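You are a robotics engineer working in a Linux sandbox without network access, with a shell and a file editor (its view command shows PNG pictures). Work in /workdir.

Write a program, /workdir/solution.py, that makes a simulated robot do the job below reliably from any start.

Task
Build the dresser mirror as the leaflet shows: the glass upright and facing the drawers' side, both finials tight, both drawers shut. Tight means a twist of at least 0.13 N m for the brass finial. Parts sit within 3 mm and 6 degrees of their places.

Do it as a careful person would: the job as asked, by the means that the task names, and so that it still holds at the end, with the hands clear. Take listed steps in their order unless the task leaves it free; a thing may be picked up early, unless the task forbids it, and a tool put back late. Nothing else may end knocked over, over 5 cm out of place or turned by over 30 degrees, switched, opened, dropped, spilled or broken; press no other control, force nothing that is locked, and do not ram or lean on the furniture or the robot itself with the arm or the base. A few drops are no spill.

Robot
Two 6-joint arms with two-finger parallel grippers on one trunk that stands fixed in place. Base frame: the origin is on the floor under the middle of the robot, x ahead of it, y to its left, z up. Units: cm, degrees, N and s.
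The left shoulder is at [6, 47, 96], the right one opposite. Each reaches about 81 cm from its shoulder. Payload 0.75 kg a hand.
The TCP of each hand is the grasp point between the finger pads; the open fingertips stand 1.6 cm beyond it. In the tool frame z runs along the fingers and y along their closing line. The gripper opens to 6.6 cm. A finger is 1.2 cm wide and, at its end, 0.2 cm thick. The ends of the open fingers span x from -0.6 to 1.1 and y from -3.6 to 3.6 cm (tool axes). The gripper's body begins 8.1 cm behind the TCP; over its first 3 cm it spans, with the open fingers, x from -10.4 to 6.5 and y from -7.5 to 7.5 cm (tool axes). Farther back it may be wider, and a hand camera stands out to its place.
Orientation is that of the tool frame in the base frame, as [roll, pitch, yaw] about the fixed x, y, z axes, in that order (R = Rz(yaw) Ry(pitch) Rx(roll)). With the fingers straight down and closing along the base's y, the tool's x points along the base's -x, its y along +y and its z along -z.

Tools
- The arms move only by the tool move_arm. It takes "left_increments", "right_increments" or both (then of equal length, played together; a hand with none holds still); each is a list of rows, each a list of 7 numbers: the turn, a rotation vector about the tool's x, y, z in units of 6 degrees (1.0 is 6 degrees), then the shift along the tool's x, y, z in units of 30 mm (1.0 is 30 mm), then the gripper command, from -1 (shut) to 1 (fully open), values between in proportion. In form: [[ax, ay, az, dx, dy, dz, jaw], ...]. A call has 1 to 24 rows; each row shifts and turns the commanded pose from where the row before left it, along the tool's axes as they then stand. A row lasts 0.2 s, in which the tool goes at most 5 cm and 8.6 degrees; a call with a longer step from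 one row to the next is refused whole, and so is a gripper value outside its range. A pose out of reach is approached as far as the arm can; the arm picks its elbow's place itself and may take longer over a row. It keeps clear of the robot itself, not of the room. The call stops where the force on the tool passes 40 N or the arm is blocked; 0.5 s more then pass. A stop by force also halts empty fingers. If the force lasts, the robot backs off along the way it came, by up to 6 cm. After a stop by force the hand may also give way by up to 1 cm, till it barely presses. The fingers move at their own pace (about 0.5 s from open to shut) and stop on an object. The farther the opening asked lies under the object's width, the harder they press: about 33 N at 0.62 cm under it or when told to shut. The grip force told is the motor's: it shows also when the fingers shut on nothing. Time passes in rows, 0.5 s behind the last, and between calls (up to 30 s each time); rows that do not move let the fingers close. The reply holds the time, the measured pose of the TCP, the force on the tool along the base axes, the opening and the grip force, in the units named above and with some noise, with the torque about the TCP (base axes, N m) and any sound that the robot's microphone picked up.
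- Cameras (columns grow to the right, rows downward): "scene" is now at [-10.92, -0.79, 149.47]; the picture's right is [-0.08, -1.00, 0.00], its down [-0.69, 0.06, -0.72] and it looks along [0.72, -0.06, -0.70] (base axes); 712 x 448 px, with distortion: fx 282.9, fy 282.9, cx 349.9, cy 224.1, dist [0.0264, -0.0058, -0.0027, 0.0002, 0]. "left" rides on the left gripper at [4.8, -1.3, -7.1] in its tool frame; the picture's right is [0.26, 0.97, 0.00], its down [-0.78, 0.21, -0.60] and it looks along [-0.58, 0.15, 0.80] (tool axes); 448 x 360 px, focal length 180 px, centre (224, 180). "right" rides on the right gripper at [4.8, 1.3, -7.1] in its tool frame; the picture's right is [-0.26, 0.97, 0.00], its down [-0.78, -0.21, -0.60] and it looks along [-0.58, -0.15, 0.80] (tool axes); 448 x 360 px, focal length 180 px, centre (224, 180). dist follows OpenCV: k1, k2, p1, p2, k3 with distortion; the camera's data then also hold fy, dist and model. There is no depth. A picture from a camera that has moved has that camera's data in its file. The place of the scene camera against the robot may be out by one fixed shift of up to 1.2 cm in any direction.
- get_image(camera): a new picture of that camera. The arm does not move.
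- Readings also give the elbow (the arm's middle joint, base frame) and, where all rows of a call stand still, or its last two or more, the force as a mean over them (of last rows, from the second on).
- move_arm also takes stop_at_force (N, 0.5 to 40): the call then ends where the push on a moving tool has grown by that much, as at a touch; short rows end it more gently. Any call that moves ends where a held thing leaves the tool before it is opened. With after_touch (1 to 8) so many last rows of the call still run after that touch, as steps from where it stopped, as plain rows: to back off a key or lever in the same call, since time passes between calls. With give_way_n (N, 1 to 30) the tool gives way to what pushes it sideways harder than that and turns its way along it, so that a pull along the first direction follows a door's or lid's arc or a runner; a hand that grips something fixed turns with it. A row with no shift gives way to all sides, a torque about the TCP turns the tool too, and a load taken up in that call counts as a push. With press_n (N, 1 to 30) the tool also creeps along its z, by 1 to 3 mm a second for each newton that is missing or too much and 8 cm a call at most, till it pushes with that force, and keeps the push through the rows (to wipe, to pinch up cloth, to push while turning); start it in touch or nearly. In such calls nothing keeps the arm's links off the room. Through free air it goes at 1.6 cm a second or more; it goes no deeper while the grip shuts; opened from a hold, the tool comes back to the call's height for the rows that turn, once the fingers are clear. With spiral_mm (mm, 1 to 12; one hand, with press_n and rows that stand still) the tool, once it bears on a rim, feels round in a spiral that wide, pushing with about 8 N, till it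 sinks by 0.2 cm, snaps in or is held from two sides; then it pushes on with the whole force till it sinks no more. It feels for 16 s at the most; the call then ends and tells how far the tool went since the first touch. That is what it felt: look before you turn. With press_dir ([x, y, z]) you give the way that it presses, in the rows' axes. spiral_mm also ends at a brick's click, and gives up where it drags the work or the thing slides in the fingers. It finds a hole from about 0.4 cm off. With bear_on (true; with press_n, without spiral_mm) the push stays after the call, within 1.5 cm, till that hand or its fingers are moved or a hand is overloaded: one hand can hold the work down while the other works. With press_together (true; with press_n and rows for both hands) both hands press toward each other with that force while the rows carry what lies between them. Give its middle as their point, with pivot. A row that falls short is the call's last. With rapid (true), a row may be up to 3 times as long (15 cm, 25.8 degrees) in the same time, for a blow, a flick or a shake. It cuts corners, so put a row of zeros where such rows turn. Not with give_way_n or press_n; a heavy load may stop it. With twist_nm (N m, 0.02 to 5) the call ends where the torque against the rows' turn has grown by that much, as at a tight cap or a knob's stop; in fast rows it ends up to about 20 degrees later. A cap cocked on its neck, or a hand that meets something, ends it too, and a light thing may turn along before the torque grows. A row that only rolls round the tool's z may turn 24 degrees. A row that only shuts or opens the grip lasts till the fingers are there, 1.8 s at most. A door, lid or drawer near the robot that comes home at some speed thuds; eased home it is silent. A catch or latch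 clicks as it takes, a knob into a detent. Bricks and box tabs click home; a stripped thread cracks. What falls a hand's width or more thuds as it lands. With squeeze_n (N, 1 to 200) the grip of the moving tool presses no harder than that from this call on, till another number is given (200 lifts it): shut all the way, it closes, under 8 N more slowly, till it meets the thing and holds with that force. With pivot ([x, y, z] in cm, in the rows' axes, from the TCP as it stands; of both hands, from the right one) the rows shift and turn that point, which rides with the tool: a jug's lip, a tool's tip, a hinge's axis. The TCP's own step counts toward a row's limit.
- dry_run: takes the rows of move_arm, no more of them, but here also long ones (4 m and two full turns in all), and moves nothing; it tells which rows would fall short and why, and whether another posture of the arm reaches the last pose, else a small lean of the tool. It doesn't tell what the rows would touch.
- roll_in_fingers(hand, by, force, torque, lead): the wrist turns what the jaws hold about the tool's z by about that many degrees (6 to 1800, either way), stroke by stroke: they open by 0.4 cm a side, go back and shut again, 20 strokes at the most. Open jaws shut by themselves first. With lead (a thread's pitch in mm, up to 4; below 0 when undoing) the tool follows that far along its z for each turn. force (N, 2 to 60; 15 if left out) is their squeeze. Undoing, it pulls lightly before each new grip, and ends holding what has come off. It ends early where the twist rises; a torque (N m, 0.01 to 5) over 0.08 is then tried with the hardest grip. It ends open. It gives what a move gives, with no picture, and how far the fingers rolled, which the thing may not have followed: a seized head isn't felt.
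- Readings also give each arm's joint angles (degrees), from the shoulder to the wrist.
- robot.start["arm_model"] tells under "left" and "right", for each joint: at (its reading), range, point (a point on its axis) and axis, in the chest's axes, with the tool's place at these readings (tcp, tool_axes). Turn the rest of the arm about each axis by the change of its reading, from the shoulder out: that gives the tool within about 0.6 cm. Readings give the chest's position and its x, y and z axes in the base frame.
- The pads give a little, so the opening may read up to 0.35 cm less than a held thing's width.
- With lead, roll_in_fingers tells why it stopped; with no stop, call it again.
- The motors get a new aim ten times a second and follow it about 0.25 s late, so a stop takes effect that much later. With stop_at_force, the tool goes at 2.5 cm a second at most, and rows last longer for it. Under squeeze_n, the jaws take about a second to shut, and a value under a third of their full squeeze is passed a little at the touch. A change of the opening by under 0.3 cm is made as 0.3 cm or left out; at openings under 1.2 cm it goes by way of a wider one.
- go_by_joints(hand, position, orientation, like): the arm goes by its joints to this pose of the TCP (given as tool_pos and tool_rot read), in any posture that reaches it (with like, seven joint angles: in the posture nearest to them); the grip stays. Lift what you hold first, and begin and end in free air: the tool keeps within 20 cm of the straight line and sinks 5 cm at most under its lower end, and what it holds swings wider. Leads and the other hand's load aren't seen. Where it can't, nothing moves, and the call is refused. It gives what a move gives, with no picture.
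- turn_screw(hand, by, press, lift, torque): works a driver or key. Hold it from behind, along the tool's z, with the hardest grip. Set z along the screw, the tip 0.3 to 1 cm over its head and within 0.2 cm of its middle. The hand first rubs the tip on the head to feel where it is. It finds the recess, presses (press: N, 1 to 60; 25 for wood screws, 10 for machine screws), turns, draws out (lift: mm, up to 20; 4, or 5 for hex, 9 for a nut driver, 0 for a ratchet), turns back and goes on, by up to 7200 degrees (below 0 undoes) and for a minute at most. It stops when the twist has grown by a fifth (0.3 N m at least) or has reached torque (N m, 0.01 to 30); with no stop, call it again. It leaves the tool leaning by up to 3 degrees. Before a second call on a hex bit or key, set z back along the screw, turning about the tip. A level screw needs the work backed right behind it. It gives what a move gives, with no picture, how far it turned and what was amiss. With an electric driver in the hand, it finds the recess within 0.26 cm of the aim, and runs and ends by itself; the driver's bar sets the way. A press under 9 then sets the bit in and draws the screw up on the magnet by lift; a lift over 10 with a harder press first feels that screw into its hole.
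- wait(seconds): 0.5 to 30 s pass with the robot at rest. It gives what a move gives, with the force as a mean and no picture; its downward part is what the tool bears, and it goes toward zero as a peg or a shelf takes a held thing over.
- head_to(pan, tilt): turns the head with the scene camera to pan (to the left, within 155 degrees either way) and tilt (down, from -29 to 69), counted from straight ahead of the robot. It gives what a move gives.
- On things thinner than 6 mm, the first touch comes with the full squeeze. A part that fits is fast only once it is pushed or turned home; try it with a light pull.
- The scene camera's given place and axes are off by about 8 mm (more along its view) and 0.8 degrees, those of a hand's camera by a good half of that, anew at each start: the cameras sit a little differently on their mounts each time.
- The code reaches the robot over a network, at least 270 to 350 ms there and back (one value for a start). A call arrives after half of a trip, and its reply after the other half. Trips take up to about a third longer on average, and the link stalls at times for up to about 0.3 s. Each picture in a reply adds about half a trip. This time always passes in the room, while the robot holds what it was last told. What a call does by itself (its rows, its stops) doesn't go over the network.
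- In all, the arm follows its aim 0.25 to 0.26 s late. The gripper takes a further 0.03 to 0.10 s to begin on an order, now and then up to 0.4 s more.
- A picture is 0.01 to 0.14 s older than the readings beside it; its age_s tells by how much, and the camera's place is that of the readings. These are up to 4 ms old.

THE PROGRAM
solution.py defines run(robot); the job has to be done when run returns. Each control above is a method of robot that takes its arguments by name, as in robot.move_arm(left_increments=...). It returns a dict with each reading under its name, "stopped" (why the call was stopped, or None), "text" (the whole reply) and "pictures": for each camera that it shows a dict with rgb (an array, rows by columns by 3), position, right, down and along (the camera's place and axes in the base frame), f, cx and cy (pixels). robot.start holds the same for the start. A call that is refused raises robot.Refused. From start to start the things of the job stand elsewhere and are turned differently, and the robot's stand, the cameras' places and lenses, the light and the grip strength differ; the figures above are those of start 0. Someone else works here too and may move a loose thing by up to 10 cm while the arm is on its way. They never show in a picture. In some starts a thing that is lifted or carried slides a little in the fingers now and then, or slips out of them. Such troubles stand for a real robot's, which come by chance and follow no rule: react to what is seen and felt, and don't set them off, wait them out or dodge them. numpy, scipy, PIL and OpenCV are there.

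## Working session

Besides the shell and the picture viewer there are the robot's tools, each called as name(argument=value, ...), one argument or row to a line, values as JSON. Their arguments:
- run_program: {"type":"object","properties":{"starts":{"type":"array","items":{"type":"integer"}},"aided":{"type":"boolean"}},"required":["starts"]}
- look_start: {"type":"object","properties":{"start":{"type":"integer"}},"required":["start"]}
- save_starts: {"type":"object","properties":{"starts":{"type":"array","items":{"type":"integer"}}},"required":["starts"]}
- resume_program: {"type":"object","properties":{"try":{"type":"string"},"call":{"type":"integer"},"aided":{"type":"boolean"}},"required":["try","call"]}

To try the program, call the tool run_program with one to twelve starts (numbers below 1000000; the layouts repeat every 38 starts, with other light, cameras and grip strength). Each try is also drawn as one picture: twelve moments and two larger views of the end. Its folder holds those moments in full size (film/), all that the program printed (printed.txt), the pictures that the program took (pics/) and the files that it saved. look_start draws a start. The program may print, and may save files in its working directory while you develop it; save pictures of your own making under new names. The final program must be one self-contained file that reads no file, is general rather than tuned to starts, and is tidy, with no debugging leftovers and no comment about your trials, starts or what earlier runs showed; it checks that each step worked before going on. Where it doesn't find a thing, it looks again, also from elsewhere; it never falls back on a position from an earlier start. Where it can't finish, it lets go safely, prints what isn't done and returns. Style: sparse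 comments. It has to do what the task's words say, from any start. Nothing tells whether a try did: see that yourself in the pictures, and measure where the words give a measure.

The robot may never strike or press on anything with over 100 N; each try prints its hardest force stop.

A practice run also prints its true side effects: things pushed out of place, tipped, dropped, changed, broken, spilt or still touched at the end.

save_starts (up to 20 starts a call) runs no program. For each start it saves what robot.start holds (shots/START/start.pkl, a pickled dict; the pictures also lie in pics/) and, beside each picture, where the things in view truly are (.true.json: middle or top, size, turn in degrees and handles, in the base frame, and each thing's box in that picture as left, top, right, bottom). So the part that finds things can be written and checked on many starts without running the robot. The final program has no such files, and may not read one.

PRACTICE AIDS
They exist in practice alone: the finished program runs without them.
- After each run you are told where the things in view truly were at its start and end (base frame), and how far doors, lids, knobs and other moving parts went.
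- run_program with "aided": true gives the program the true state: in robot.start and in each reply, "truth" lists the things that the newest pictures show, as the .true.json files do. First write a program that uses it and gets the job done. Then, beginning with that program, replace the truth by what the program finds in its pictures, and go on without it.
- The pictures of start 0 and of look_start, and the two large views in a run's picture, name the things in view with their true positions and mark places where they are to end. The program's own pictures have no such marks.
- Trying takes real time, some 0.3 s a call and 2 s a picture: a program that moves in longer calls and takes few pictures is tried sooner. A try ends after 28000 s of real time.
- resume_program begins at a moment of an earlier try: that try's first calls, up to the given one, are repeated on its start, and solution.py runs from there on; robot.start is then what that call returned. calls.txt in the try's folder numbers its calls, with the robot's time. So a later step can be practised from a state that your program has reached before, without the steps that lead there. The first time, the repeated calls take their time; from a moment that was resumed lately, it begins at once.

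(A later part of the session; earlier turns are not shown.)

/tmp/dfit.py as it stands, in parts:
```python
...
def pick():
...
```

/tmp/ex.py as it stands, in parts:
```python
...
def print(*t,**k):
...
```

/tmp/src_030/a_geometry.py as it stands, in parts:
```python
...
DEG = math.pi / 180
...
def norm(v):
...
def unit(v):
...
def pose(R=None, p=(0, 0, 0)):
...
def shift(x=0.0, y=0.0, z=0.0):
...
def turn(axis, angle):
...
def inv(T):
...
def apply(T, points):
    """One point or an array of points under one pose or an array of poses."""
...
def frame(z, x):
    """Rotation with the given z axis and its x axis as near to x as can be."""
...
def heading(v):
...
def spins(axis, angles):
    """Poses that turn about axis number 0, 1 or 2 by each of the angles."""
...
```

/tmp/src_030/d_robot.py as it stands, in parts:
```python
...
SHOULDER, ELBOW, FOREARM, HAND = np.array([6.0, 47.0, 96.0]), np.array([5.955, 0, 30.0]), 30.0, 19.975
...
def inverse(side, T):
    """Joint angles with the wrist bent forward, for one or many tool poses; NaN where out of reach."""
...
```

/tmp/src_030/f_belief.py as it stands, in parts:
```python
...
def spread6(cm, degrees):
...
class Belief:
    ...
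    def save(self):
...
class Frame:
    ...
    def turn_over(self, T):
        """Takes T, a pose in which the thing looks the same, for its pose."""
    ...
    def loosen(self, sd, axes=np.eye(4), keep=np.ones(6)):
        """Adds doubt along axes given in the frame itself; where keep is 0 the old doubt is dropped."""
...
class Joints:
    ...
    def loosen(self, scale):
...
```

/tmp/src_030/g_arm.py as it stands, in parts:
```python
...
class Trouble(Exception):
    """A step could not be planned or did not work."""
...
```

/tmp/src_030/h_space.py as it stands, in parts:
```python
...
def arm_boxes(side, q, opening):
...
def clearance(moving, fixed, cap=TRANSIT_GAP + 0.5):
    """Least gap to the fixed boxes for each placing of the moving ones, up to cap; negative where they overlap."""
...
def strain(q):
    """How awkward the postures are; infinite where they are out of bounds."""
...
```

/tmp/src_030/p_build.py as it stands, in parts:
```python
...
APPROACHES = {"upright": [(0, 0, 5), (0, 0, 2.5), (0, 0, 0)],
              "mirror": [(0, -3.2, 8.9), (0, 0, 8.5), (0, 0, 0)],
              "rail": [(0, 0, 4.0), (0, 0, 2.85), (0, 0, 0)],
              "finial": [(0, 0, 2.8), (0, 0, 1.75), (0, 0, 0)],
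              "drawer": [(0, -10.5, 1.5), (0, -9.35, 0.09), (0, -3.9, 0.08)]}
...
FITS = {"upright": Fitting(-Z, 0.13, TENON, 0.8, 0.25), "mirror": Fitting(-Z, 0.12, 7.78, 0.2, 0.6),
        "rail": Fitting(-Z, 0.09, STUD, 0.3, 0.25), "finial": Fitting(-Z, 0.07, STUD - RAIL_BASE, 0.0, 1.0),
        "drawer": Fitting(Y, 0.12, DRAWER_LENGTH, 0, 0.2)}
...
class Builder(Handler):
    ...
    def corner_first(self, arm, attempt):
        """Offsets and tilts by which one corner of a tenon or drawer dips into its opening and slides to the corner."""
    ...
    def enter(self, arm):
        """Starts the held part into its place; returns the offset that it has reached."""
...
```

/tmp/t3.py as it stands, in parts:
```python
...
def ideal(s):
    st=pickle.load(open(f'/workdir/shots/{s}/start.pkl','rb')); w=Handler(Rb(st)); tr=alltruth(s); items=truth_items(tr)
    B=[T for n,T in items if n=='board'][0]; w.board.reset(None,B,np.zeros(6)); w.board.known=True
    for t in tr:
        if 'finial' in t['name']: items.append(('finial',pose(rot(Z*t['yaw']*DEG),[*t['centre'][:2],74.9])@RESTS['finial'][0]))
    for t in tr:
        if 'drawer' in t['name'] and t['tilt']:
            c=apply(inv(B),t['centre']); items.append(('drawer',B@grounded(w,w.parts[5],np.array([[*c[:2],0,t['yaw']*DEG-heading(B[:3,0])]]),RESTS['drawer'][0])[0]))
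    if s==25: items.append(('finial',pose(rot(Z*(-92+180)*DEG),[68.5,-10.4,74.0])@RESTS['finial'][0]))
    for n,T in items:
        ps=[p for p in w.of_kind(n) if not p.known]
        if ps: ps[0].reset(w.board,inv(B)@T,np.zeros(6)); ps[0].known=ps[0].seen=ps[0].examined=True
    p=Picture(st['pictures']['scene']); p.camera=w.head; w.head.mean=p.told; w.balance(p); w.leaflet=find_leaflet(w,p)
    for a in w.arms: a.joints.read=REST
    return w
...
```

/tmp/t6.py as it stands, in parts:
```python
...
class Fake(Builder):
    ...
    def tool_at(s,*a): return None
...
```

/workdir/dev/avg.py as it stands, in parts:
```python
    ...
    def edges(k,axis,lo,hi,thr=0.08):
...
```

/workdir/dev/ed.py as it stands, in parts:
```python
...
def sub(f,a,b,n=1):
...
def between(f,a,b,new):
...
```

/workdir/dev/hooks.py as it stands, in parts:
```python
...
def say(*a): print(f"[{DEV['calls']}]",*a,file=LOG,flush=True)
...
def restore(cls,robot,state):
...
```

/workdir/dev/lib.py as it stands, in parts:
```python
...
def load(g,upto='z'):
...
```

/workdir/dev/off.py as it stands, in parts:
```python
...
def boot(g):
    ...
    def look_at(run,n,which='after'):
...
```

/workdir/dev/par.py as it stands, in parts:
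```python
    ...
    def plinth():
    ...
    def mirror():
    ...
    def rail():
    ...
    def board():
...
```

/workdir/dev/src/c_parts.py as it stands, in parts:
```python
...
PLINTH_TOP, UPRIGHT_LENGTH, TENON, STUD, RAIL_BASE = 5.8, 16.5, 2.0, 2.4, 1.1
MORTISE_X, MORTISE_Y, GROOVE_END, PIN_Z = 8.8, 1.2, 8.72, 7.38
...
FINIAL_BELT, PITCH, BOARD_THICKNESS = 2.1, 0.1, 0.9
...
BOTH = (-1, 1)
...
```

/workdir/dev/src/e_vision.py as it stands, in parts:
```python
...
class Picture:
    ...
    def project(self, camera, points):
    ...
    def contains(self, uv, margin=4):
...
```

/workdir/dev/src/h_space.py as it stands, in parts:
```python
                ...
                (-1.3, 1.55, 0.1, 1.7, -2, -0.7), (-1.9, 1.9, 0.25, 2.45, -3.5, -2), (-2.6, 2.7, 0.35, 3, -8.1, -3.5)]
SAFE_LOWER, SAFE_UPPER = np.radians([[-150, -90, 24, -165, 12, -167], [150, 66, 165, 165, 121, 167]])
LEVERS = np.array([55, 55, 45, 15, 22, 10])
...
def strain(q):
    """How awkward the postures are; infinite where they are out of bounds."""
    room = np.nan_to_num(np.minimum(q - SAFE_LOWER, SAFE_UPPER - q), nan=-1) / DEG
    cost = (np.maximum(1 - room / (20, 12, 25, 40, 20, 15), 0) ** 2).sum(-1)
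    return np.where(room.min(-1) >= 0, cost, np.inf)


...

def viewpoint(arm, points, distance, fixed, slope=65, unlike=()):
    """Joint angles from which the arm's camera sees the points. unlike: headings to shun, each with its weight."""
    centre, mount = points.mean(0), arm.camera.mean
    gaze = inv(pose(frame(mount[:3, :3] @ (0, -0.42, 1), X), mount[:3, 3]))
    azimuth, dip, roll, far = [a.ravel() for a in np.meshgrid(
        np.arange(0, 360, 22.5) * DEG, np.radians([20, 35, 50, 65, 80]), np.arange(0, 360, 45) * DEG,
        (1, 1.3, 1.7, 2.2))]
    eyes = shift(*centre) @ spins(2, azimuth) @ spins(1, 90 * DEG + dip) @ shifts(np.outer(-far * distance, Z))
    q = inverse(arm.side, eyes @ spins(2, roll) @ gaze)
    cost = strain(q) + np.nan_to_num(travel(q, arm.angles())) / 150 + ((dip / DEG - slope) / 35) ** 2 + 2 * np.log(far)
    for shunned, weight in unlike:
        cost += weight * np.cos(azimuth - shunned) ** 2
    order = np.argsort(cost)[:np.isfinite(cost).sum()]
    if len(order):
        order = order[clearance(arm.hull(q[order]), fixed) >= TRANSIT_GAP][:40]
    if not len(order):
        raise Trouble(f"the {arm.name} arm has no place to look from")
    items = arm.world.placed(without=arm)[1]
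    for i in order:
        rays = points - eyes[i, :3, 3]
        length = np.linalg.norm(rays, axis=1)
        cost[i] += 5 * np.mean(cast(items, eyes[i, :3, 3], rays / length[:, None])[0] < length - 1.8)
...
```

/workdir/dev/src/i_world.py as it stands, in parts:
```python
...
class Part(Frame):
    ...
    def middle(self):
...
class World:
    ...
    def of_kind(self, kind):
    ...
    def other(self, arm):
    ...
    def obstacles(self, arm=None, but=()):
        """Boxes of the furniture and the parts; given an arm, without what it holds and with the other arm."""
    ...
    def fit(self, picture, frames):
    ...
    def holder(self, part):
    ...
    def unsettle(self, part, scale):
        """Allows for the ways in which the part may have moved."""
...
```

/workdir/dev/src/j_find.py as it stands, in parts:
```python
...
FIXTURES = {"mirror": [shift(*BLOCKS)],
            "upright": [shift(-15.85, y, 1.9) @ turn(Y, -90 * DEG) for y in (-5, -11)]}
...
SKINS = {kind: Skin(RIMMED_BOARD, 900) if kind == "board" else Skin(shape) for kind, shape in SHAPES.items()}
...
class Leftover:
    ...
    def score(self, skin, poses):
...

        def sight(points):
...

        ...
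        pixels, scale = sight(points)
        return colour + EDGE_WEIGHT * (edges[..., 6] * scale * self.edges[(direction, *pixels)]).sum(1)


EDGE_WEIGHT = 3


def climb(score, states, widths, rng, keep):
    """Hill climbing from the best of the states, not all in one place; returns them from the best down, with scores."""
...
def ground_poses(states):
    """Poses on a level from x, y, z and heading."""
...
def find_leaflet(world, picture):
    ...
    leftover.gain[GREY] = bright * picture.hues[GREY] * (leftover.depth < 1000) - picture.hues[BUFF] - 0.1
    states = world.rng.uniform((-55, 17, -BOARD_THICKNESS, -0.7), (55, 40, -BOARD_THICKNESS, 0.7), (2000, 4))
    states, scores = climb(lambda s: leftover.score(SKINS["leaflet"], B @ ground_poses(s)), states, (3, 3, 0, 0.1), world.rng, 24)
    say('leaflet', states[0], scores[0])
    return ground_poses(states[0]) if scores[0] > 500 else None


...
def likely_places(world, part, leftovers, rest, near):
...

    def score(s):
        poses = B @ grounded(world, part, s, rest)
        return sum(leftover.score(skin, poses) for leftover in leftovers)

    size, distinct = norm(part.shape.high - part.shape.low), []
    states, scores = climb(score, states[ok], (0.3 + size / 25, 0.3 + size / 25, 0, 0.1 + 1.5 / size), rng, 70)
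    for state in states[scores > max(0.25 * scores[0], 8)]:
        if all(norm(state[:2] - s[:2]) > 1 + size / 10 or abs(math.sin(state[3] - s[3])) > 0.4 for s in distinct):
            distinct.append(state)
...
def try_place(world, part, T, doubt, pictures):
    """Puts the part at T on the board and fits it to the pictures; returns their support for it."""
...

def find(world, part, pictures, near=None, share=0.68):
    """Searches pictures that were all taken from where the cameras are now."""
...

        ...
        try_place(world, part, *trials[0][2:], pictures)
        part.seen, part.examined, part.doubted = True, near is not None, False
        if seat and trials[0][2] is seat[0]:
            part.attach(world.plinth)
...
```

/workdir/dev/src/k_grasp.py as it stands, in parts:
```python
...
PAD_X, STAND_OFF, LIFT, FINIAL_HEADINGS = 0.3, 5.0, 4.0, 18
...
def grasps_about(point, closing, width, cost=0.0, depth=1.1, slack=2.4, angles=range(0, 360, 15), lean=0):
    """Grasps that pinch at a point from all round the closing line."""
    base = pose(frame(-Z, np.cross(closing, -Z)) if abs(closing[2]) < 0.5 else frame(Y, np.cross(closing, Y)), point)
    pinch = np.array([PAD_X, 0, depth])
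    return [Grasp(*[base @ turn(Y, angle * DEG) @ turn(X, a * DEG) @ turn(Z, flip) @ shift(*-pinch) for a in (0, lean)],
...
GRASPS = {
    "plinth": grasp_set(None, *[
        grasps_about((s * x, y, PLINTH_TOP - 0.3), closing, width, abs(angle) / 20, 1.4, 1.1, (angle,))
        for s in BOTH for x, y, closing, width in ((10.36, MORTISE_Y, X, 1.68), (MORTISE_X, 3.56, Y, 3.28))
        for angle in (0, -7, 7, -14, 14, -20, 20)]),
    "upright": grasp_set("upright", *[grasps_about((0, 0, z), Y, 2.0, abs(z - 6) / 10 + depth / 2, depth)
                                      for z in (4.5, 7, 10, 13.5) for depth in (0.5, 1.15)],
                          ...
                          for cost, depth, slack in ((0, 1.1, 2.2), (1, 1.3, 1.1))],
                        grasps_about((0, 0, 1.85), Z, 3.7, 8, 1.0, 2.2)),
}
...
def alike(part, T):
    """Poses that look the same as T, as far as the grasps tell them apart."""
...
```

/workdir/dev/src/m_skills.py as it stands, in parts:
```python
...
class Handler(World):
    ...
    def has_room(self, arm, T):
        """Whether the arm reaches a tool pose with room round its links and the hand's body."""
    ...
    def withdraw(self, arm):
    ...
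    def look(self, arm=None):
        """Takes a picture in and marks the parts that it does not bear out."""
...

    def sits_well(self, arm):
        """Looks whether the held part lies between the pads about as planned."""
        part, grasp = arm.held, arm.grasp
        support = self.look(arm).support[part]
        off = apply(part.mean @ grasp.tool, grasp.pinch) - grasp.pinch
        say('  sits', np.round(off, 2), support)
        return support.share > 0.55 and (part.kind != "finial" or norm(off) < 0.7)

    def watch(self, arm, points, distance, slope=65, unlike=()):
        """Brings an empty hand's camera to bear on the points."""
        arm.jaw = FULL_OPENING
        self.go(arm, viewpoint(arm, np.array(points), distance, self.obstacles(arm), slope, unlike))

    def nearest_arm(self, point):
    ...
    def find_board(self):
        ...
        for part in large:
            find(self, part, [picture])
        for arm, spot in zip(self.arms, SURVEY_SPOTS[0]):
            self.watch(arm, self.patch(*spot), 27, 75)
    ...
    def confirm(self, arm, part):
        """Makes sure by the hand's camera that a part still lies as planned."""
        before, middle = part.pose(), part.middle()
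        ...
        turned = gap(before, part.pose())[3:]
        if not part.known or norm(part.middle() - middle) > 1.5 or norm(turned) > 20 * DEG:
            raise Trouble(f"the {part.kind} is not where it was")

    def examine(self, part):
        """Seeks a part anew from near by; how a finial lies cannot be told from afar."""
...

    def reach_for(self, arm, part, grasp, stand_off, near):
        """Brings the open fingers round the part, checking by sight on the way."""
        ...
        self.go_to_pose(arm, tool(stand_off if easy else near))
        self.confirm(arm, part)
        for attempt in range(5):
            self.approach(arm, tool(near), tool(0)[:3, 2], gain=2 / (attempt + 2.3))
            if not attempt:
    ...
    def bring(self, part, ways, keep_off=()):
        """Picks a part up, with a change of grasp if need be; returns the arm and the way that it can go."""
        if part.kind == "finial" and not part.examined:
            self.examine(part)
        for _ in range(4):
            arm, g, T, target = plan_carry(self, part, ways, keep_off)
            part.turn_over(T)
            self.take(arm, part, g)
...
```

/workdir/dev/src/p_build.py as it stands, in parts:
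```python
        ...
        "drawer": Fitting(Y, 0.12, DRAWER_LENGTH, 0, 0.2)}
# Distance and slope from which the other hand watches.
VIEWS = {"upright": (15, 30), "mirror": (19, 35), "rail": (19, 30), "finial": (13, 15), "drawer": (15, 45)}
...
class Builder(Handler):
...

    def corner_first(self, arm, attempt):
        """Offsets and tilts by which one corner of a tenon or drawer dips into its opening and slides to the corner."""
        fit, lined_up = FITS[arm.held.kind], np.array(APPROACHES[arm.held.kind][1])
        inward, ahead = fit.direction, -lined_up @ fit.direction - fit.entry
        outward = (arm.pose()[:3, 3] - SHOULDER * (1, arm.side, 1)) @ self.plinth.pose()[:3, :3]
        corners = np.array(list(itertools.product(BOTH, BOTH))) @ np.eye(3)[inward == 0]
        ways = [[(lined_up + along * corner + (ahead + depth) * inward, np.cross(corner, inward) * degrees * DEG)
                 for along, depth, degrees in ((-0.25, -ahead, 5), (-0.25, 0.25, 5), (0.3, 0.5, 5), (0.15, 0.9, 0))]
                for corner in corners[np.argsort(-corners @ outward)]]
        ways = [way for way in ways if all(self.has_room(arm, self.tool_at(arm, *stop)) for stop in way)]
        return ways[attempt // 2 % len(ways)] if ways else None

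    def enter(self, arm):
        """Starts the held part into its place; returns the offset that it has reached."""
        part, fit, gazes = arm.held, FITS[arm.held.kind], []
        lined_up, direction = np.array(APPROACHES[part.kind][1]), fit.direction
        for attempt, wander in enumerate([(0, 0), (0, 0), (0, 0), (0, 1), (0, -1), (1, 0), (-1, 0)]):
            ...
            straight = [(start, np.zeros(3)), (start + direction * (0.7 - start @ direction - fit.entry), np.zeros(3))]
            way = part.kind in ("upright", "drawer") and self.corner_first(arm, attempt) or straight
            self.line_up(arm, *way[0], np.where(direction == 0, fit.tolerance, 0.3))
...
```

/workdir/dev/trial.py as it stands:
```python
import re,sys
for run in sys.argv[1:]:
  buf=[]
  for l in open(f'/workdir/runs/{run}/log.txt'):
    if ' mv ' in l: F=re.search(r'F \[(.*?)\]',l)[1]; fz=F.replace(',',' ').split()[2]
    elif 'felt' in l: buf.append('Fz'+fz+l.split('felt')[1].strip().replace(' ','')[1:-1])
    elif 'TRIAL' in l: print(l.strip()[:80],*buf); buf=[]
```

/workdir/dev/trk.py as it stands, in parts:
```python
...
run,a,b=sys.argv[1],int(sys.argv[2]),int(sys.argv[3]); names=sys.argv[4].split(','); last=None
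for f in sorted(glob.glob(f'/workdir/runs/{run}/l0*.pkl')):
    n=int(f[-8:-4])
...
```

```bash
cd /workdir; python3 dev/trial.py 032_start17; python3 -c "
import cv2,numpy as np
a=[cv2.imread(f'/workdir/shots/{s}/pics/000_scene.png') for s in (4,13)]
cv2.imwrite('/tmp/m.png',np.vstack(a))"; cat /tmp/v7.py
```

```text
[132] TRIAL C (1, -1) [[-0.08 -0.01  1.11]] [-0.14 -2.18 -0.67] Fz4.2[-0.39,0.17,2.14] Fz-6.2[0.23,-0.07,1.92] Fz4.0[0.13,-0.08,1.97] Fz2.7[0.27,-0.08,1.02]
[142] TRIAL C (-1, 1) [[-0.07  0.01  1.23]] [-0.27  0.69  0.52] Fz4.2[0.34,-0.38,2.11] Fz2.9[-0.29,0.12,1.81] Fz3.4[-0.31,0.12,1.54] Fz-6.4[-0.21,0.19,1.17]
[153] TRIAL C (1, 1) [[-0.07  0.02  0.82]] [-0.04 -1.15  0.27] Fz4.3[-0.4,-0.26,2.13] Fz1.9[0.1,-0.01,2.0] Fz4.4[0.11,0.04,1.68] Fz-6.3[0.12,0.11,0.76]
[166] TRIAL C (-1, -1) [[-0.04 -0.04  1.19]] [-0.02  0.59 -0.58] Fz3.2[0.18,0.21,2.11] Fz3.7[-0.04,-0.07,1.9] Fz2.6[-0.21,-0.03,1.63] Fz3.8[-0.1,-0.08,1.12]
[180] TRIAL E (1, -1) [[-0.02 -0.02  1.12]] [ 0.11 -1.79 -0.5 ] Fz3.5[-0.43,0.25,2.17] Fz-7.0[0.29,-0.02,1.9] Fz4.3[0.3,-0.0,1.85] Fz2.9[0.26,0.02,1.46] Fz2.4[0.23,-0.02,1.09]
[192] TRIAL C (1, -1) [[-0.1   0.01  1.09]] [-0.37 -2.11 -0.56] Fz2.8[-0.34,0.28,2.18] Fz-5.9[0.18,-0.03,1.93] Fz3.1[0.22,-0.08,1.9] Fz3.3[0.19,-0.06,0.94]
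[203] TRIAL C (-1, 1) [[-0.05 -0.03  1.21]] [-1.11  2.06  0.65] Fz2.6[0.2,-0.24,2.14] Fz2.3[-0.18,0.06,1.72] Fz2.7[-0.29,0.09,1.58] Fz-4.3[-0.38,0.12,1.18]
[213] TRIAL C (1, 1) [[-0.1   0.01  0.92]] [-0.31 -2.33  0.22] Fz4.3[-0.32,-0.38,2.16] Fz2.5[-0.04,0.02,2.02] Fz5.0[-0.04,0.0,1.57] Fz-6.2[0.26,0.08,0.84]
[224] TRIAL C (-1, -1) [[-0.03 -0.05  1.3 ]] [-0.06  0.86 -0.21] Fz3.9[0.23,0.23,2.16] Fz2.1[-0.14,-0.06,1.86] Fz4.0[-0.27,-0.03,1.68] Fz2.8[-0.15,-0.09,1.26]
[237] TRIAL E (1, -1) [[ 0.01 -0.05  1.11]] [ 0.01 -0.91 -0.08] Fz3.0[-0.39,0.27,2.16] Fz-4.9[0.25,-0.09,1.88] Fz2.9[0.27,-0.1,1.89] Fz4.9[0.18,-0.04,1.55] Fz2.1[0.14,-0.09,1.07]
import sys,os; sys.path.insert(0,'/workdir/dev')
from off import *
boot(globals()); ims=[]
for s in (0,4,5,15,17,21,25,26,31,35):
    run=f'030_start{s}'; w,p=look_at(run,15); T=find_leaflet(w,p)
    im=np.ascontiguousarray(p.rgb[...,::-1]); im=cv2.resize(im,None,fx=2,fy=2)
    if T is not None:
        uv=p.project(p.camera.pose(),apply(w.board.pose()@T,LEAFLET_SHAPE.corners[[0,1,5,4]]))*2
        cv2.polylines(im,[uv.astype(int)],True,(0,255,0))
    ims.append(im[200:520,270:800])
tile(ims,3)
```

View /tmp/m.png

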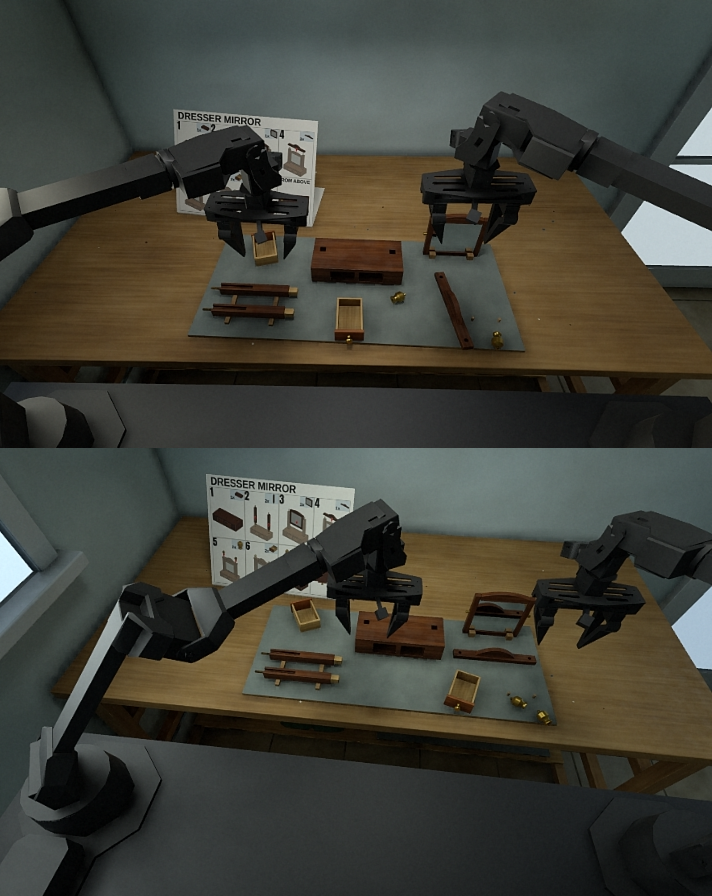

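```bash
cd /workdir/dev; cat > /tmp/u4.py <<'P'
import sys,glob; sys.path.insert(0,'/workdir/dev')
from off import *
boot(globals())
for run in sys.argv[1:]:
  for f in sorted(glob.glob(f'/workdir/runs/{run}/l0*.pkl'))[::2]:
    n=int(f[-8:-4]); d=pickle.load(open(f,'rb'))
    if n>420: break
    w,p=look_at(run,n)
    for part in w.of_kind('upright'):
        s=d['support'].get(w.belief.nodes.index(part))
        if not part.known or not s or s[1]<70 or w.holder(part): continue
        eye=apply(inv(part.pose()),p.camera.pose()[:3,3])-(0,0,13)
        if norm(eye)>24: continue
        uv=p.project(p.camera.pose(),apply(part.pose(),(0,0,16)))
        if not p.contains(uv): continue
        saved=w.belief.save(); T=inv(w.board.pose())@part.pose(); ms=[]
        for k in range(4):
            r=try_place(w,part,T@turn(Z,k*90*DEG),spread6(0.15,1),[p]); w.belief.restore(saved); ms.append((r.merit,r.share,r.amount))
        ms=np.array(ms)
        print(n,'fit' if part.fitted else 'lie','az %4.0f el %3.0f d %2.0f'%(heading(eye)/DEG,math.asin(eye[2]/norm(eye))/DEG,norm(eye)),'merit',np.round(ms[:,0]-ms[0,0])[1:],'share',np.round(ms[:,1],2),'amt',np.round(ms[:,2]))
P
OMP_NUM_THREADS=1 python3 /tmp/u4.py 030_start4 030_start21 | cut -c1-150
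```

```text
101 lie az  -10 el -34 d 14 merit [-36. -35. -28.] share [0.87 0.89 0.9  0.89] amt [133.  76.  80.  86.]
126 fit az   -8 el -30 d 17 merit [-42. -19. -35.] share [0.94 0.96 1.   0.96] amt [170. 134. 136. 163.]
131 lie az    5 el  12 d 13 merit [-108.  -85. -107.] share [0.98 0.79 0.99 0.8 ] amt [257. 224. 172. 224.]
160 fit az   92 el   4 d 21 merit [ 4. -0.  3.] share [0.99 0.99 1.   1.  ] amt [170. 175. 169. 163.]
177 fit az   -7 el  65 d 22 merit [-28. -11. -28.] share [1.   0.7  0.95 0.76] amt [121. 114. 108. 108.]
182 fit az   -2 el  66 d 21 merit [-23.   0. -25.] share [0.99 0.73 0.95 0.68] amt [122. 112. 114. 110.]
189 fit az  -76 el  44 d 21 merit [-18. -15. -29.] share [0.91 0.78 0.91 0.77] amt [111. 108. 107. 120.]
192 fit az  -76 el  45 d 21 merit [-16. -13. -30.] share [0.93 0.86 0.92 0.76] amt [108. 109. 110. 120.]
197 fit az  -19 el  67 d 17 merit [-24.  -8. -24.] share [0.95 0.68 0.92 0.72] amt [82. 77. 73. 80.]
247 fit az   94 el  36 d 20 merit [-5.  4.  8.] share [0.96 0.81 0.96 0.95] amt [ 87. 109.  88.  90.]
250 fit az   94 el  36 d 20 merit [-8.  2.  3.] share [0.87 0.76 0.89 0.89] amt [ 85. 112.  87.  93.]
261 fit az   94 el  36 d 20 merit [-8.  3.  1.] share [0.94 0.8  0.94 0.97] amt [ 76. 106.  80.  81.]
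80 lie az    5 el -40 d 17 merit [-45. -26. -40.] share [0.98 0.8  0.99 0.75] amt [178. 151. 133. 171.]
80 lie az  -20 el -38 d 18 merit [-36. -12. -35.] share [0.96 0.58 0.99 0.58] amt [110. 102. 100. 112.]
87 lie az  -21 el -41 d 17 merit [-46. -22. -53.] share [0.96 0.56 0.95 0.56] amt [125. 111. 111. 121.]
96 lie az    6 el -40 d 17 merit [-39. -28. -38.] share [0.97 0.86 0.96 0.86] amt [107.  82.  81.  82.]
101 lie az   -7 el -34 d 13 merit [-28. -16. -28.] share [0.89 0.78 0.91 0.77] amt [111.  77.  73.  77.]
127 fit az   -5 el -29 d 16 merit [-58. -24. -59.] share [0.99 0.79 0.99 0.8 ] amt [170. 142. 136. 142.]
136 lie az    6 el  12 d 13 merit [-81. -68. -79.] share [0.99 0.75 0.99 0.76] amt [196. 217. 162. 217.]
174 fit az    7 el   9 d 13 merit [-44. -42. -59.] share [0.96 0.78 0.99 0.84] amt [164. 158. 127. 131.]
270 fit az  -49 el  30 d 23 merit [ -8.  -5. -29.] share [0.93 0.95 0.97 0.7 ] amt [84. 67. 68. 97.]
270 fit az   71 el  35 d 20 merit [-51. -26. -25.] share [0.87 0.63 0.85 0.77] amt [128. 159. 104. 126.]
273 fit az  -49 el  29 d 23 merit [-14.  -9. -35.] share [0.96 0.91 0.96 0.7 ] amt [ 83.  68.  69. 101.]
273 fit az   71 el  35 d 20 merit [-50. -20. -24.] share [0.87 0.62 0.85 0.76] amt [129. 158.  98. 125.]
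345 fit az  -31 el  60 d 16 merit [-10.  -7. -17.] share [0.97 0.93 0.96 0.78] amt [75. 71. 72. 92.]
357 fit az -107 el  36 d 20 merit [ -3.  15. -28.] share [0.97 0.99 0.89 0.73] amt [ 76.  81.  80. 109.]
360 fit az -107 el  36 d 20 merit [  2.  16. -24.] share [1.   0.94 0.87 0.71] amt [ 71.  78.  77. 111.]
```

```bash
cd /workdir/dev; cat ed.py; cat /tmp/v2.py; grep -n "find finial\|TROUBLE" ../runs/030_start25/log.txt | cut -c1-190 | head -24
```

```text
import re
def sub(f,a,b,n=1):
    p='/workdir/dev/src/'+f if not f.startswith('/') else f; s=open(p).read()
    assert s.count(a)>=1,(f,a[:60]); assert n==0 or s.count(a)==n,(f,a[:60],s.count(a)); open(p,'w').write(s.replace(a,b))
def between(f,a,b,new):
    p='/workdir/dev/src/'+f; s=open(p).read(); i=s.index(a); j=s.index(b,i) if b else len(s); open(p,'w').write(s[:i]+new+s[j:])
import sys; sys.path.insert(0,'/workdir/dev')
from off import *
t=time.time(); boot(globals()); print('boot',time.time()-t)
def pics(run,ns):
    w,p=look_at(run,ns[-1]); out=[]
    for n in ns:
        _,q=look_at(run,n); q.camera=w.belief.nodes[q.d['camera']]; out.append(q)
    DEV['truth']=p.d['truth']+out[0].d['truth']
    return w,out
if __name__=='__main__':
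  for ns in ((15,16,17),(20,21,22),(25,26,27),(30,31,32),(26,)):
    w,ps=pics('030_start31',ns)
    if ns[0]==15:
        for p in w.parts[:6]: find(w,p,ps)
    d=[p for p in w.of_kind('drawer') if not p.known][0]
    find(w,d,ps)
  for n in (350,355,399):
    w,ps=pics('030_start25',(n,)); f=max(w.of_kind('finial'),key=lambda p:p.middle()[0]); find(w,f,ps,f.middle()); print(f.pose()[:3,2])
24:[17] find finial False [(11, 0.78), (11, 0.63), (9, 0.74)] [0.   0.   1.85]  2.0s
25:[17] find finial False [(15, 0.74), (13, 0.66), (10, 0.76)] [0.   0.   1.85]  2.1s
26:[17] find finial True [(12, 0.74), (11, 0.71), (9, 0.82)] [ 34.09 -14.87  76.03]  fin err[-0.4  0.2 -0.1] t90 2.2s
27:[17] find finial False [] [0.   0.   1.85]  0.7s
33:[22] find finial False [] [0.   0.   1.85]  0.7s
34:[22] find finial False [] [0.   0.   1.85]  0.7s
40:[27] find finial True [(11, 0.94), (11, 0.96), (10, 0.91)] [ 67.43 -10.53  75.84]  fin err[-1.1 -0.1  0.6] t90 1.8s
237:[193] find finial False [(7, 0.73), (7, 0.84), (6, 0.75)] [ 67.48 -10.46  75.98]  1.5s
238:[193] find finial True [(10, 0.72), (8, 0.78), (7, 0.68)] [ 67.99 -10.64  75.65]  fin err[-0.5 -0.2  0.4] t90 1.5s
336:[263] find finial True [(33, 0.86), (26, 0.84), (9, 0.53)] [ 34.34 -14.9   76.02]  fin err[-0.4  0.2 -0.1] t90 1.2s
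429:[350] find finial False [(12, 0.64), (7, 0.71), (2, 0.56)] [ 68.01 -10.4   75.16]  1.1s
430:[350] TROUBLE the finial is not where it was
434:[353] find finial False [(8, 0.74), (6, 0.73), (4, 0.68)] [ 68.01 -10.4   75.16]  1.7s
435:[353] find finial True [(8, 0.71), (6, 0.74), (0, 0.64)] [ 67.89 -10.59  75.61]  fin err[-0.6 -0.2  0.4] t90 1.9s
439:[355] find finial False [(4, 0.67), (3, 0.61), (2, 0.59)] [ 67.64 -10.87  75.49]  1.1s
440:[355] TROUBLE the finial is not where it was
452:[368] find finial False [(0, 0.84), (0, 0.91), (0, 0.91)] [ 67.62 -10.78  75.43]  1.2s
455:[368] find finial False [(0, 0.8), (0, 0.83), (0, 0.88)] [ 67.62 -10.78  75.43]  0.8s
462:[372] find finial False [(0, 0.72), (0, 0.9), (0, 0.93)] [ 67.63 -10.8   75.44]  1.1s
464:[372] find finial True [(2, 0.87), (1, 0.87), (0, 0.76)] [67.06 -9.91 75.92]  fin err[-1.4  0.5  0.7] t90 1.2s
503:[399] find finial True [(10, 0.88), (8, 0.82), (3, 0.69)] [68.31 -9.88 75.08]  fin err[-0.2  0.5 -0.1] t90 1.2s
505:[399] TROUBLE no grasp brings the finial to its place
542:[423] TROUBLE no grasp brings the finial to its place
579:[447] TROUBLE no grasp brings the finial to its place
```

```bash
cd /workdir/dev; cat > /tmp/e1.py <<'P'
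import sys; sys.path.insert(0,'/workdir/dev')
from ed import *
# leaflet behind the board
sub('j_find.py','''    states = world.rng.uniform((-55, 17, -BOARD_THICKNESS, -0.7), (55, 40, -BOARD_THICKNESS, 0.7), (2000, 4))
    states, scores = climb(lambda s: leftover.score(SKINS["leaflet"], B @ ground_poses(s)), states, (3, 3, 0, 0.1), world.rng, 24)
''','''
    def score(s):
        behind_board = s[:, 1] - 21 * np.abs(np.sin(s[:, 3])) > 15
        return leftover.score(SKINS["leaflet"], B @ ground_poses(s)) * behind_board

    states = world.rng.uniform((-55, 17, -BOARD_THICKNESS, -0.5), (55, 40, -BOARD_THICKNESS, 0.5), (2000, 4))
    states, scores = climb(score, states, (3, 3, 0, 0.1), world.rng, 24)
''')
sub('j_find.py','''        return colour + EDGE_WEIGHT * (edges[..., 6] * scale * self.edges[(direction, *pixels)]).sum(1)


EDGE_WEIGHT = 3
''','''        return colour + 3 * (edges[..., 6] * scale * self.edges[(direction, *pixels)]).sum(1)
''')
# corner-first profile
between('p_build.py','    def corner_first(','    def enter(','''    def corner_first(self, arm, attempt):
        """Offsets and tilts by which one corner of a tenon or drawer dips into its opening and slides to the corner."""
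        kind = arm.held.kind
        inward, lined_up = FITS[kind].direction, np.array(APPROACHES[kind][1])
        rim = -FITS[kind].entry * inward + lined_up * (inward == 0)
        outward = (arm.pose()[:3, 3] - SHOULDER * (1, arm.side, 1)) @ self.plinth.pose()[:3, :3]
        # A tenon jams on the rim when a steep hand pushes it away from the arm.
        sense = -1 if kind == "upright" and arm.pose()[2, 2] < -0.55 else 1
        corners = np.array(list(itertools.product(BOTH, BOTH))) @ np.eye(3)[inward == 0]
        stops = [(DIPS[kind][0][0], (lined_up - rim) @ inward, DIPS[kind][0][2])] + DIPS[kind]
        ways = [[(rim + along * corner + depth * inward, np.cross(corner, inward) * degrees * DEG)
                 for along, depth, degrees in stops] for corner in corners[np.argsort(-sense * corners @ outward)]]
        ways = [way for way in ways if all(self.has_room(arm, self.tool_at(arm, *stop)) for stop in way)]
        return ways[attempt // 2 % len(ways)] if ways else None

''')
sub('p_build.py','''            way = part.kind in ("upright", "drawer") and self''','''            way = part.kind in DIPS and self''')
sub('p_build.py','''# Distance and slope from''','''# Stops of a corner's way in: how far toward the opening's corner, how deep, and by how many degrees tilted.
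DIPS = {"upright": [(-0.25, 0, 7), (0.3, 0.1, 7), (0.3, 0.55, 7), (0.15, 0.9, 0)],
        "drawer": [(-0.25, 0.25, 5), (0.3, 0.5, 5), (0.15, 0.9, 0)]}
# Distance and slope from''')
# views from a given side
sub('h_space.py','''def viewpoint(arm, points, distance, fixed, slope=65, unlike=()):
    """Joint angles from which the arm's camera sees the points. unlike: headings to shun, each with its weight."""''',
'''def viewpoint(arm, points, distance, fixed, slope=65, unlike=(), along=None):
    """Joint angles from which the arm's camera sees the points.

    unlike: lines of sight to shun, each as a heading with its weight; along: a heading to prefer.
    """''')
sub('h_space.py','''    order = np.argsort(cost)[:np''','''    if along is not None:
        cost -= 4 * np.cos(azimuth - along)
    order = np.argsort(cost)[:np''')
sub('m_skills.py','''slope=65, unlike=()):''','''slope=65, unlike=(), along=None):''')
sub('m_skills.py','''self.obstacles(arm), slope, unlike))''','''self.obstacles(arm), slope, unlike, along))''')
sub('m_skills.py','''    def reach_for(''','''    def find_groove(self, part):
        """Looks at an upright from all round, to tell which way it is rolled."""
        arm, merits = self.nearest_arm(part.middle()), np.zeros(4)
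        rolls, doubt = spins(2, np.arange(4) * math.pi / 2), spread6(0.15, 1)
        self.withdraw(self.other(arm))
        for angle, slope in ((90, 35), (180, 65), (-90, 35)):
            points = apply(part.pose(), np.outer((GROOVE_END, UPRIGHT_LENGTH), Z))
            self.watch(arm, points, 15, slope, along=heading(points[1] - points[0]) + angle * DEG)
            self.confirm(arm, part)
            picture, saved = self.look(arm), self.belief.save()
            for k, T in enumerate(inv(self.board.pose()) @ part.pose() @ rolls):
                support = try_place(self, part, T, doubt, [picture])
                merits[k] += support.merit - 0.3 * support.amount
                self.belief.restore(saved)
            say('  groove', merits)
        part.turn_over(part.pose() @ rolls[merits.argmax()])
        part.loosen(doubt)
        part.examined = True

    def reach_for(''')
sub('m_skills.py','''        if part.kind == "finial" and not part.examined:
            self.examine(part)
''','''        if part.kind == "finial" and not part.examined:
            self.examine(part)
        if part.kind == "upright" and not part.examined:
            self.find_groove(part)
''')
sub('m_skills.py','''        """Makes sure by the hand's camera that a part still lies as planned."""''','''        """Makes sure by the hand's camera that a part still lies as planned; returns the picture."""''')
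sub('m_skills.py','''norm(turned) > 20 * DEG:
            raise Trouble(f"the {part.kind} is not where it was")
''','''norm(turned) > 20 * DEG:
            raise Trouble(f"the {part.kind} is not where it was")
        return picture
''')
sub('m_skills.py','''            self.confirm(arm, part)
            picture, saved = self.look(arm), self.belief.save()
''','''            picture, saved = self.confirm(arm, part), self.belief.save()
''')
sub('j_find.py','''        part.seen, part.examined, part.doubted = True, near is not None, False
''','''        as_packed = not part.seen and any(trials[0][2] is T for T in FIXTURES.get(part.kind, []))
        part.examined = as_packed if part.kind == "upright" else near is not None
        part.seen, part.doubted = True, False
''')
sub('j_find.py','''def find(world, part, pictures, near=None, share=0.68):''','''def find(world, part, pictures, near=None, share=0.6):''')
sub('m_skills.py','''            find(self, part, [picture])
''','''            find(self, part, [picture], share=0.68)
''')
# a part that has swung in the fingers
between('m_skills.py','    def sits_well(','    def watch(','''    def sits_well(self, arm):
        """Looks whether the held part lies between the pads about as planned."""
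        part, grasp = arm.held, arm.grasp
        picture = self.look(arm)
        if picture.support[part].share < 0.55:
            find_in_hand(self, arm, picture)
            return False
        off = apply(part.mean @ grasp.tool, grasp.pinch) - grasp.pinch
        say('  sits', np.round(off, 2), picture.support[part])
        return part.kind != "finial" or norm(off) < 0.7

''')
open('/workdir/dev/src/j_find.py','a').write('''def find_in_hand(world, arm, picture):
    """Seeks a held part that has swung about the pads."""
    part, pinch, saved = arm.held, shift(*arm.grasp.pinch), world.belief.save()

    def swung(angle):
        world.belief.restore(saved)
        part.mean = pinch @ turn(Y, angle) @ inv(pinch) @ part.mean
        world.unsettle(part, 1.5)
        support = world.fit(picture, [part]).support.get(part)
        return support.merit if support and support.share > 0.65 else 0

    angle = max(np.radians(np.arange(-90, 91, 10)), key=swung)
    say('  swung', angle / DEG, swung(angle))
    if not swung(angle):
        world.belief.restore(saved)


''')
# far finial
sub('k_grasp.py','''                        grasps_about((0, 0, 1.85), Z, 3.7, 8, 1.0, 2.2)),''','''                        grasps_about((0, 0, 1.85), Z, 3.7, 8, 1.0, 2.2),
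                        *[grasps_about((0, 0.45 * s, 1.85), unit((0, -0.45 * s, 1)), 3.75, 12, 1.2, 2.2, range(0, 360, 8))
                          for s in BOTH]),''')
sub('h_space.py','[150, 66, 165, 165, 121, 167]','[150, 68.5, 165, 165, 121, 167]')
sub('h_space.py','(20, 12, 25, 40, 20, 15)','(20, 14, 25, 40, 20, 15)')
P
python3 /tmp/e1.py; tail -c 1200 src/j_find.py | cat -A | tail -25 | cut -c1-100; sed -i 's/w.leaflet=find_leaflet(w,p)/w.leaflet=find_leaflet(w,p)/' /tmp/t3.py; OMP_NUM_THREADS=1 python3 /tmp/t6.py 4 13 25 | cut -c1-600
```

```text
        part.examined = as_packed if part.kind == "upright" else near is not None$
        part.seen, part.doubted = True, False$
        if seat and trials[0][2] is seat[0]:$
            part.attach(world.plinth)$
            part.fitted = True$
    return part.known$
$
$
def find_in_hand(world, arm, picture):$
    """Seeks a held part that has swung about the pads."""$
    part, pinch, saved = arm.held, shift(*arm.grasp.pinch), world.belief.save()$
$
    def swung(angle):$
        world.belief.restore(saved)$
        part.mean = pinch @ turn(Y, angle) @ inv(pinch) @ part.mean$
        world.unsettle(part, 1.5)$
        support = world.fit(picture, [part]).support.get(part)$
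        return support.merit if support and support.share > 0.65 else 0$
$
    angle = max(np.radians(np.arange(-90, 91, 10)), key=swung)$
    say('  swung', angle / DEG, swung(angle))$
    if not swung(angle):$
        world.belief.restore(saved)$
$
$
import 1.407823085784912 {'plinth': 56, 'upright': 266, 'mirror': 460, 'rail': 104, 'drawer': 137, 'finial': 262}
4 9 OK drawer L 0 5.3 t0.7 > | finial R 23 6.5 t2.2 > | SLIDE r | up L 94 6.7 t0.7 > | up R 92 1.4 t1.4 | up L 91 8.1 t0.7 > | up L 207 2.7 t2.7 | mirror R 169 0.0 t0.0 | rail R 6 0.0 t0.0 | finial R 10 0.6 t0.6 lean0 | finial R 5 0.9 t0.0 lean0 | drawer L 0 1.0 t0.7 | drawer L 29 1.8 t0.7 12s
13 9 OK drawer R 0 5.3 t0.7 > | SLIDE r | up L 94 6.7 t0.7 > | up R 92 1.4 t1.4 | up L 140 2.0 t1.0 | mirror R 169 0.6 t0.6 | rail R 6 0.0 t0.0 | finial R 11 0.6 t0.6 lean0 | finial R 11 0.9 t0.6 lean0 | drawer R 0 1.0 t0.7 | drawer L 32 6.1 t0.7 > | drawer L 0 1.5 t0.7 6s
25 9 BAD rail L 0 4.0 t0.0 > | drawer R 0 5.3 t0.7 > | finial R 5 4.8 t0.8 > | SLIDE l | up L 94 6.7 t0.7 > | up R 92 1.4 t1.4 | up L 140 1.1 t1.0 | mirror R 326 0.7 t0.6 | rail L 4 0.0 t0.0 | finial R 2 0.0 t0.0 lean0 | finial [ 68.5 -10.4  75.2] tinf give 0.0 | FAIL | finial [ 68.5 -10.4  75.2] tinf give 0.0 | FAIL | finial [ 68.5 -10.4  75.2] tinf give 0.0 | FAIL | finial [ 68.5 -10.4  75.2] tinf give 0.0 | FAIL | drawer R 0 1.0 t0.7 | drawer L 1 6.1 t0.7 > | drawer L 0 1.5 t0.7 36s
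```

```bash
cd /workdir/dev; sed -i 's|abs(z - 6) / 10 + depth / 2|(z - 6) ** 2 / 30 + depth / 2|' src/k_grasp.py; cat > /tmp/v5.py <<'P'
import sys; sys.path.insert(0,'/tmp')
from t3 import *
w=ideal(25); part=max(w.of_kind('finial'),key=lambda p:p.middle()[0]); G=GRASPS['finial']; arm=w.arms[1]
print(part.pose(),w.board.pose())
w.mirror.seen=w.rail.seen=False
fixed=w.obstacles(but=[part]); rows=[]
for T in alike(part,part.pose())[:1]:
    for g in range(len(G.tool)):
        H=T@G.pick[g]; q=inverse(-1,H)
        if np.isnan(q).any() or H[2,2]>0: continue
        qs=np.array([q,inverse(-1,shift(z=LIFT)@H),inverse(-1,H@shift(z=-2.5))])
        if q[1]<72*DEG: print(g,'w',G.width[g],'dir',np.round(H[:3,2],2),'x',np.round(H[:3,0],2),'q',np.round(q/DEG),'q2',np.round(qs[:,1]/DEG,1),'str',np.round(strain(qs),1),'room',np.round(clearance(arm_boxes(-1,qs,G.opening[g]),fixed),2))
P
OMP_NUM_THREADS=1 python3 /tmp/v5.py | cut -c1-200
```

```text
import 1.3691449165344238 {'plinth': 56, 'upright': 266, 'mirror': 460, 'rail': 104, 'drawer': 137, 'finial': 262}
[0] leaflet [-24.03  26.38  -0.9   -0.06] 3238.000077732119
[[ 0.   -1.   -0.03 68.56]
 [ 0.    0.03 -1.   -8.55]
 [ 1.    0.    0.   75.2 ]
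 [ 0.    0.    0.    1.  ]] [[ 0.02  1.    0.   48.2 ]
 [-1.    0.02  0.   14.8 ]
 [ 0.    0.    1.   74.9 ]
 [ 0.    0.    0.    1.  ]]
```

```bash
cd /workdir/dev; sed -i 's/q\[1\]<72/q[1]<78/' /tmp/v5.py; cat >> /tmp/v5.py <<'P'
for th in (35,40,45,50,60):
    z=np.array([math.sin(th*DEG)*math.cos(30*DEG),math.sin(th*DEG)*math.sin(30*DEG),-math.cos(th*DEG)])
    print(th,np.round(inverse(-1,pose(frame(z,Z),np.array([68.5,-10.4,75.2])-1.2*z))/DEG,1))
P
OMP_NUM_THREADS=1 python3 /tmp/v5.py | cut -c1-200 | tail -n +11
```

```text
55 w 3.7 dir [ 0.87 -0.03 -0.5 ] x [-0.5   0.02 -0.87] q [ 40.  75.  38. -71.  38.  91.] q2 [75.1 69.2 68.3] str [inf inf  1.] room [-2.15  0.47 -0.9 ]
118 w 3.75 dir [ 0.81 -0.03 -0.59] x [ 0.59 -0.02  0.81] q [  39.   76.   33.  -56.   40. -104.] q2 [76.3 70.5 68.6] str [inf inf inf] room [-3.95  0.05 -2.48]
119 w 3.75 dir [ 0.81 -0.03 -0.59] x [-0.59  0.02 -0.81] q [ 39.  77.  31. -55.  40.  74.] q2 [76.9 71.  68.8] str [inf inf inf] room [-1.06  1.19  0.4 ]
120 w 3.75 dir [ 0.88 -0.03 -0.47] x [ 0.47 -0.02  0.88] q [ 40.  76.  39. -76.  38. -85.] q2 [75.9 69.8 69.2] str [inf inf inf] room [-6.01 -2.01 -4.83]
121 w 3.75 dir [ 0.88 -0.03 -0.47] x [-0.47  0.02 -0.88] q [ 40.  76.  38. -75.  38.  94.] q2 [75.8 69.7 69. ] str [inf inf inf] room [-2.38  0.45 -1.2 ]
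122 w 3.75 dir [ 0.94 -0.03 -0.34] x [ 0.34 -0.01  0.94] q [ 41.  78.  41. -93.  40. -69.] q2 [77.7 71.1 71.6] str [inf inf inf] room [-7.04 -3.94 -6.19]
123 w 3.75 dir [ 0.94 -0.03 -0.34] x [-0.34  0.01 -0.94] q [ 41.  77.  41. -92.  40. 110.] q2 [77.2 70.7 71. ] str [inf inf inf] room [-3.59  0.36 -2.78]
206 w 3.75 dir [ 0.72 -0.03 -0.69] x [ 0.69 -0.02  0.72] q [  39.   77.   28.  -41.   45. -118.] q2 [76.6 71.  68.1] str [inf inf  1.] room [-1.81  1.19 -0.07]
208 w 3.75 dir [ 0.81 -0.03 -0.59] x [ 0.59 -0.02  0.81] q [ 40.  74.  39. -60.  39. -99.] q2 [73.5 68.  66.8] str [inf 1.  0.8] room [-3.95  0.05 -2.48]
209 w 3.75 dir [ 0.81 -0.03 -0.59] x [-0.59  0.02 -0.81] q [ 40.  74.  37. -58.  39.  79.] q2 [73.8 68.3 66.8] str [inf 1.1 0.8] room [-1.06  1.16  0.4 ]
210 w 3.75 dir [ 0.88 -0.03 -0.47] x [ 0.47 -0.02  0.88] q [ 41.  74.  44. -79.  38. -80.] q2 [73.7 67.8 67.6] str [inf 0.9 0.9] room [-6.01 -2.01 -4.83]
211 w 3.75 dir [ 0.88 -0.03 -0.47] x [-0.47  0.02 -0.88] q [ 41.  73.  43. -78.  38.  98.] q2 [73.5 67.6 67.3] str [inf 0.9 0.8] room [-2.38  0.49 -1.2 ]
212 w 3.75 dir [ 0.94 -0.03 -0.34] x [ 0.34 -0.01  0.94] q [ 42.  76.  45. -95.  41. -65.] q2 [75.7 69.3 70.1] str [inf inf inf] room [-7.04 -3.94 -6.19]
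213 w 3.75 dir [ 0.94 -0.03 -0.34] x [-0.34  0.01 -0.94] q [ 41.  75.  45. -95.  40. 114.] q2 [75.1 68.9 69.6] str [inf inf inf] room [-3.59  0.36 -2.78]
35 [  30.4   77.4   20.6   -0.3   47.  -179.4]
40 [  30.4   70.2   37.5   -0.5   32.3 -179.2]
45 [  30.4   67.1   46.4   -0.9   21.4 -178.9]
50 [  30.5   65.5   52.7   -1.7   11.8 -178. ]
60 [  30.5   65.    60.6 -175.8    5.7   -3.9]
```

```bash
cd /workdir/dev; python3 - <<'P'
from ed import *
sub('k_grasp.py','''    base = pose(frame(-Z, np.cross(closing, -Z)) if abs(closing[2]) < 0.5 else frame(Y, np.cross(closing, Y)), point)
''','''    ahead = -Z if abs(closing[2]) < 0.5 else -X
    base = pose(frame(ahead, np.cross(closing, ahead)), point)
''')
sub('k_grasp.py','''                        grasps_about((0, 0, 1.85), Z, 3.7, 8, 1.0, 2.2),
                        *[grasps_about((0, 0.45 * s, 1.85), unit((0, -0.45 * s, 1)), 3.75, 12, 1.2, 2.2, range(0, 360, 8))
                          for s in BOTH]),''','''                        *[grasps_about((0, 0.45 * s, 1.85), unit((0, -0.45 * s, 1)), 3.75, 8 + 4 * abs(s), 1.3, 2.2,
                                       range(-54, 55, 6)) for s in (-1, 0, 1)]),''')
P
sed -i 's/q\[1\]<78/q[1]<71/' /tmp/v5.py;  OMP_NUM_THREADS=1 python3 /tmp/v5.py | cut -c1-200 | tail -n +11
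```

```text
143 w 3.75 dir [ 0.62  0.25 -0.74] x [-0.69 -0.28 -0.67] q [ 33.  68.  42. -14.  29.  20.] q2 [68.2 63.7 61.2] str [1.1 0.5 0.3] room [-0.58  1.16  1.19]
144 w 3.75 dir [ 0.69  0.28 -0.67] x [0.62 0.25 0.74] q [  33.   65.   53.  -29.   17. -145.] q2 [65.1 60.2 58.9] str [1.2 0.6 0.9] room [-2.28  1.2  -0.61]
145 w 3.75 dir [ 0.69  0.28 -0.67] x [-0.62 -0.25 -0.74] q [ 33.  66.  51. -26.  18.  32.] q2 [65.5 60.7 59.1] str [1.1 0.5 0.8] room [-1.37  1.19  0.37]
146 w 3.75 dir [ 0.75  0.31 -0.59] x [0.54 0.22 0.81] q [  33.   64.   58.  -66.   10. -108.] q2 [64.3 59.1 58.5] str [inf inf inf] room [-3.89  0.11 -2.42]
147 w 3.75 dir [ 0.75  0.31 -0.59] x [-0.54 -0.22 -0.81] q [ 33.  64.  57. -60.  10.  66.] q2 [64.4 59.3 58.5] str [inf inf inf] room [-2.22  1.22 -0.26]
35 [  30.4   77.4   20.6   -0.3   47.  -179.4]
40 [  30.4   70.2   37.5   -0.5   32.3 -179.2]
45 [  30.4   67.1   46.4   -0.9   21.4 -178.9]
50 [  30.5   65.5   52.7   -1.7   11.8 -178. ]
60 [  30.5   65.    60.6 -175.8    5.7   -3.9]
```

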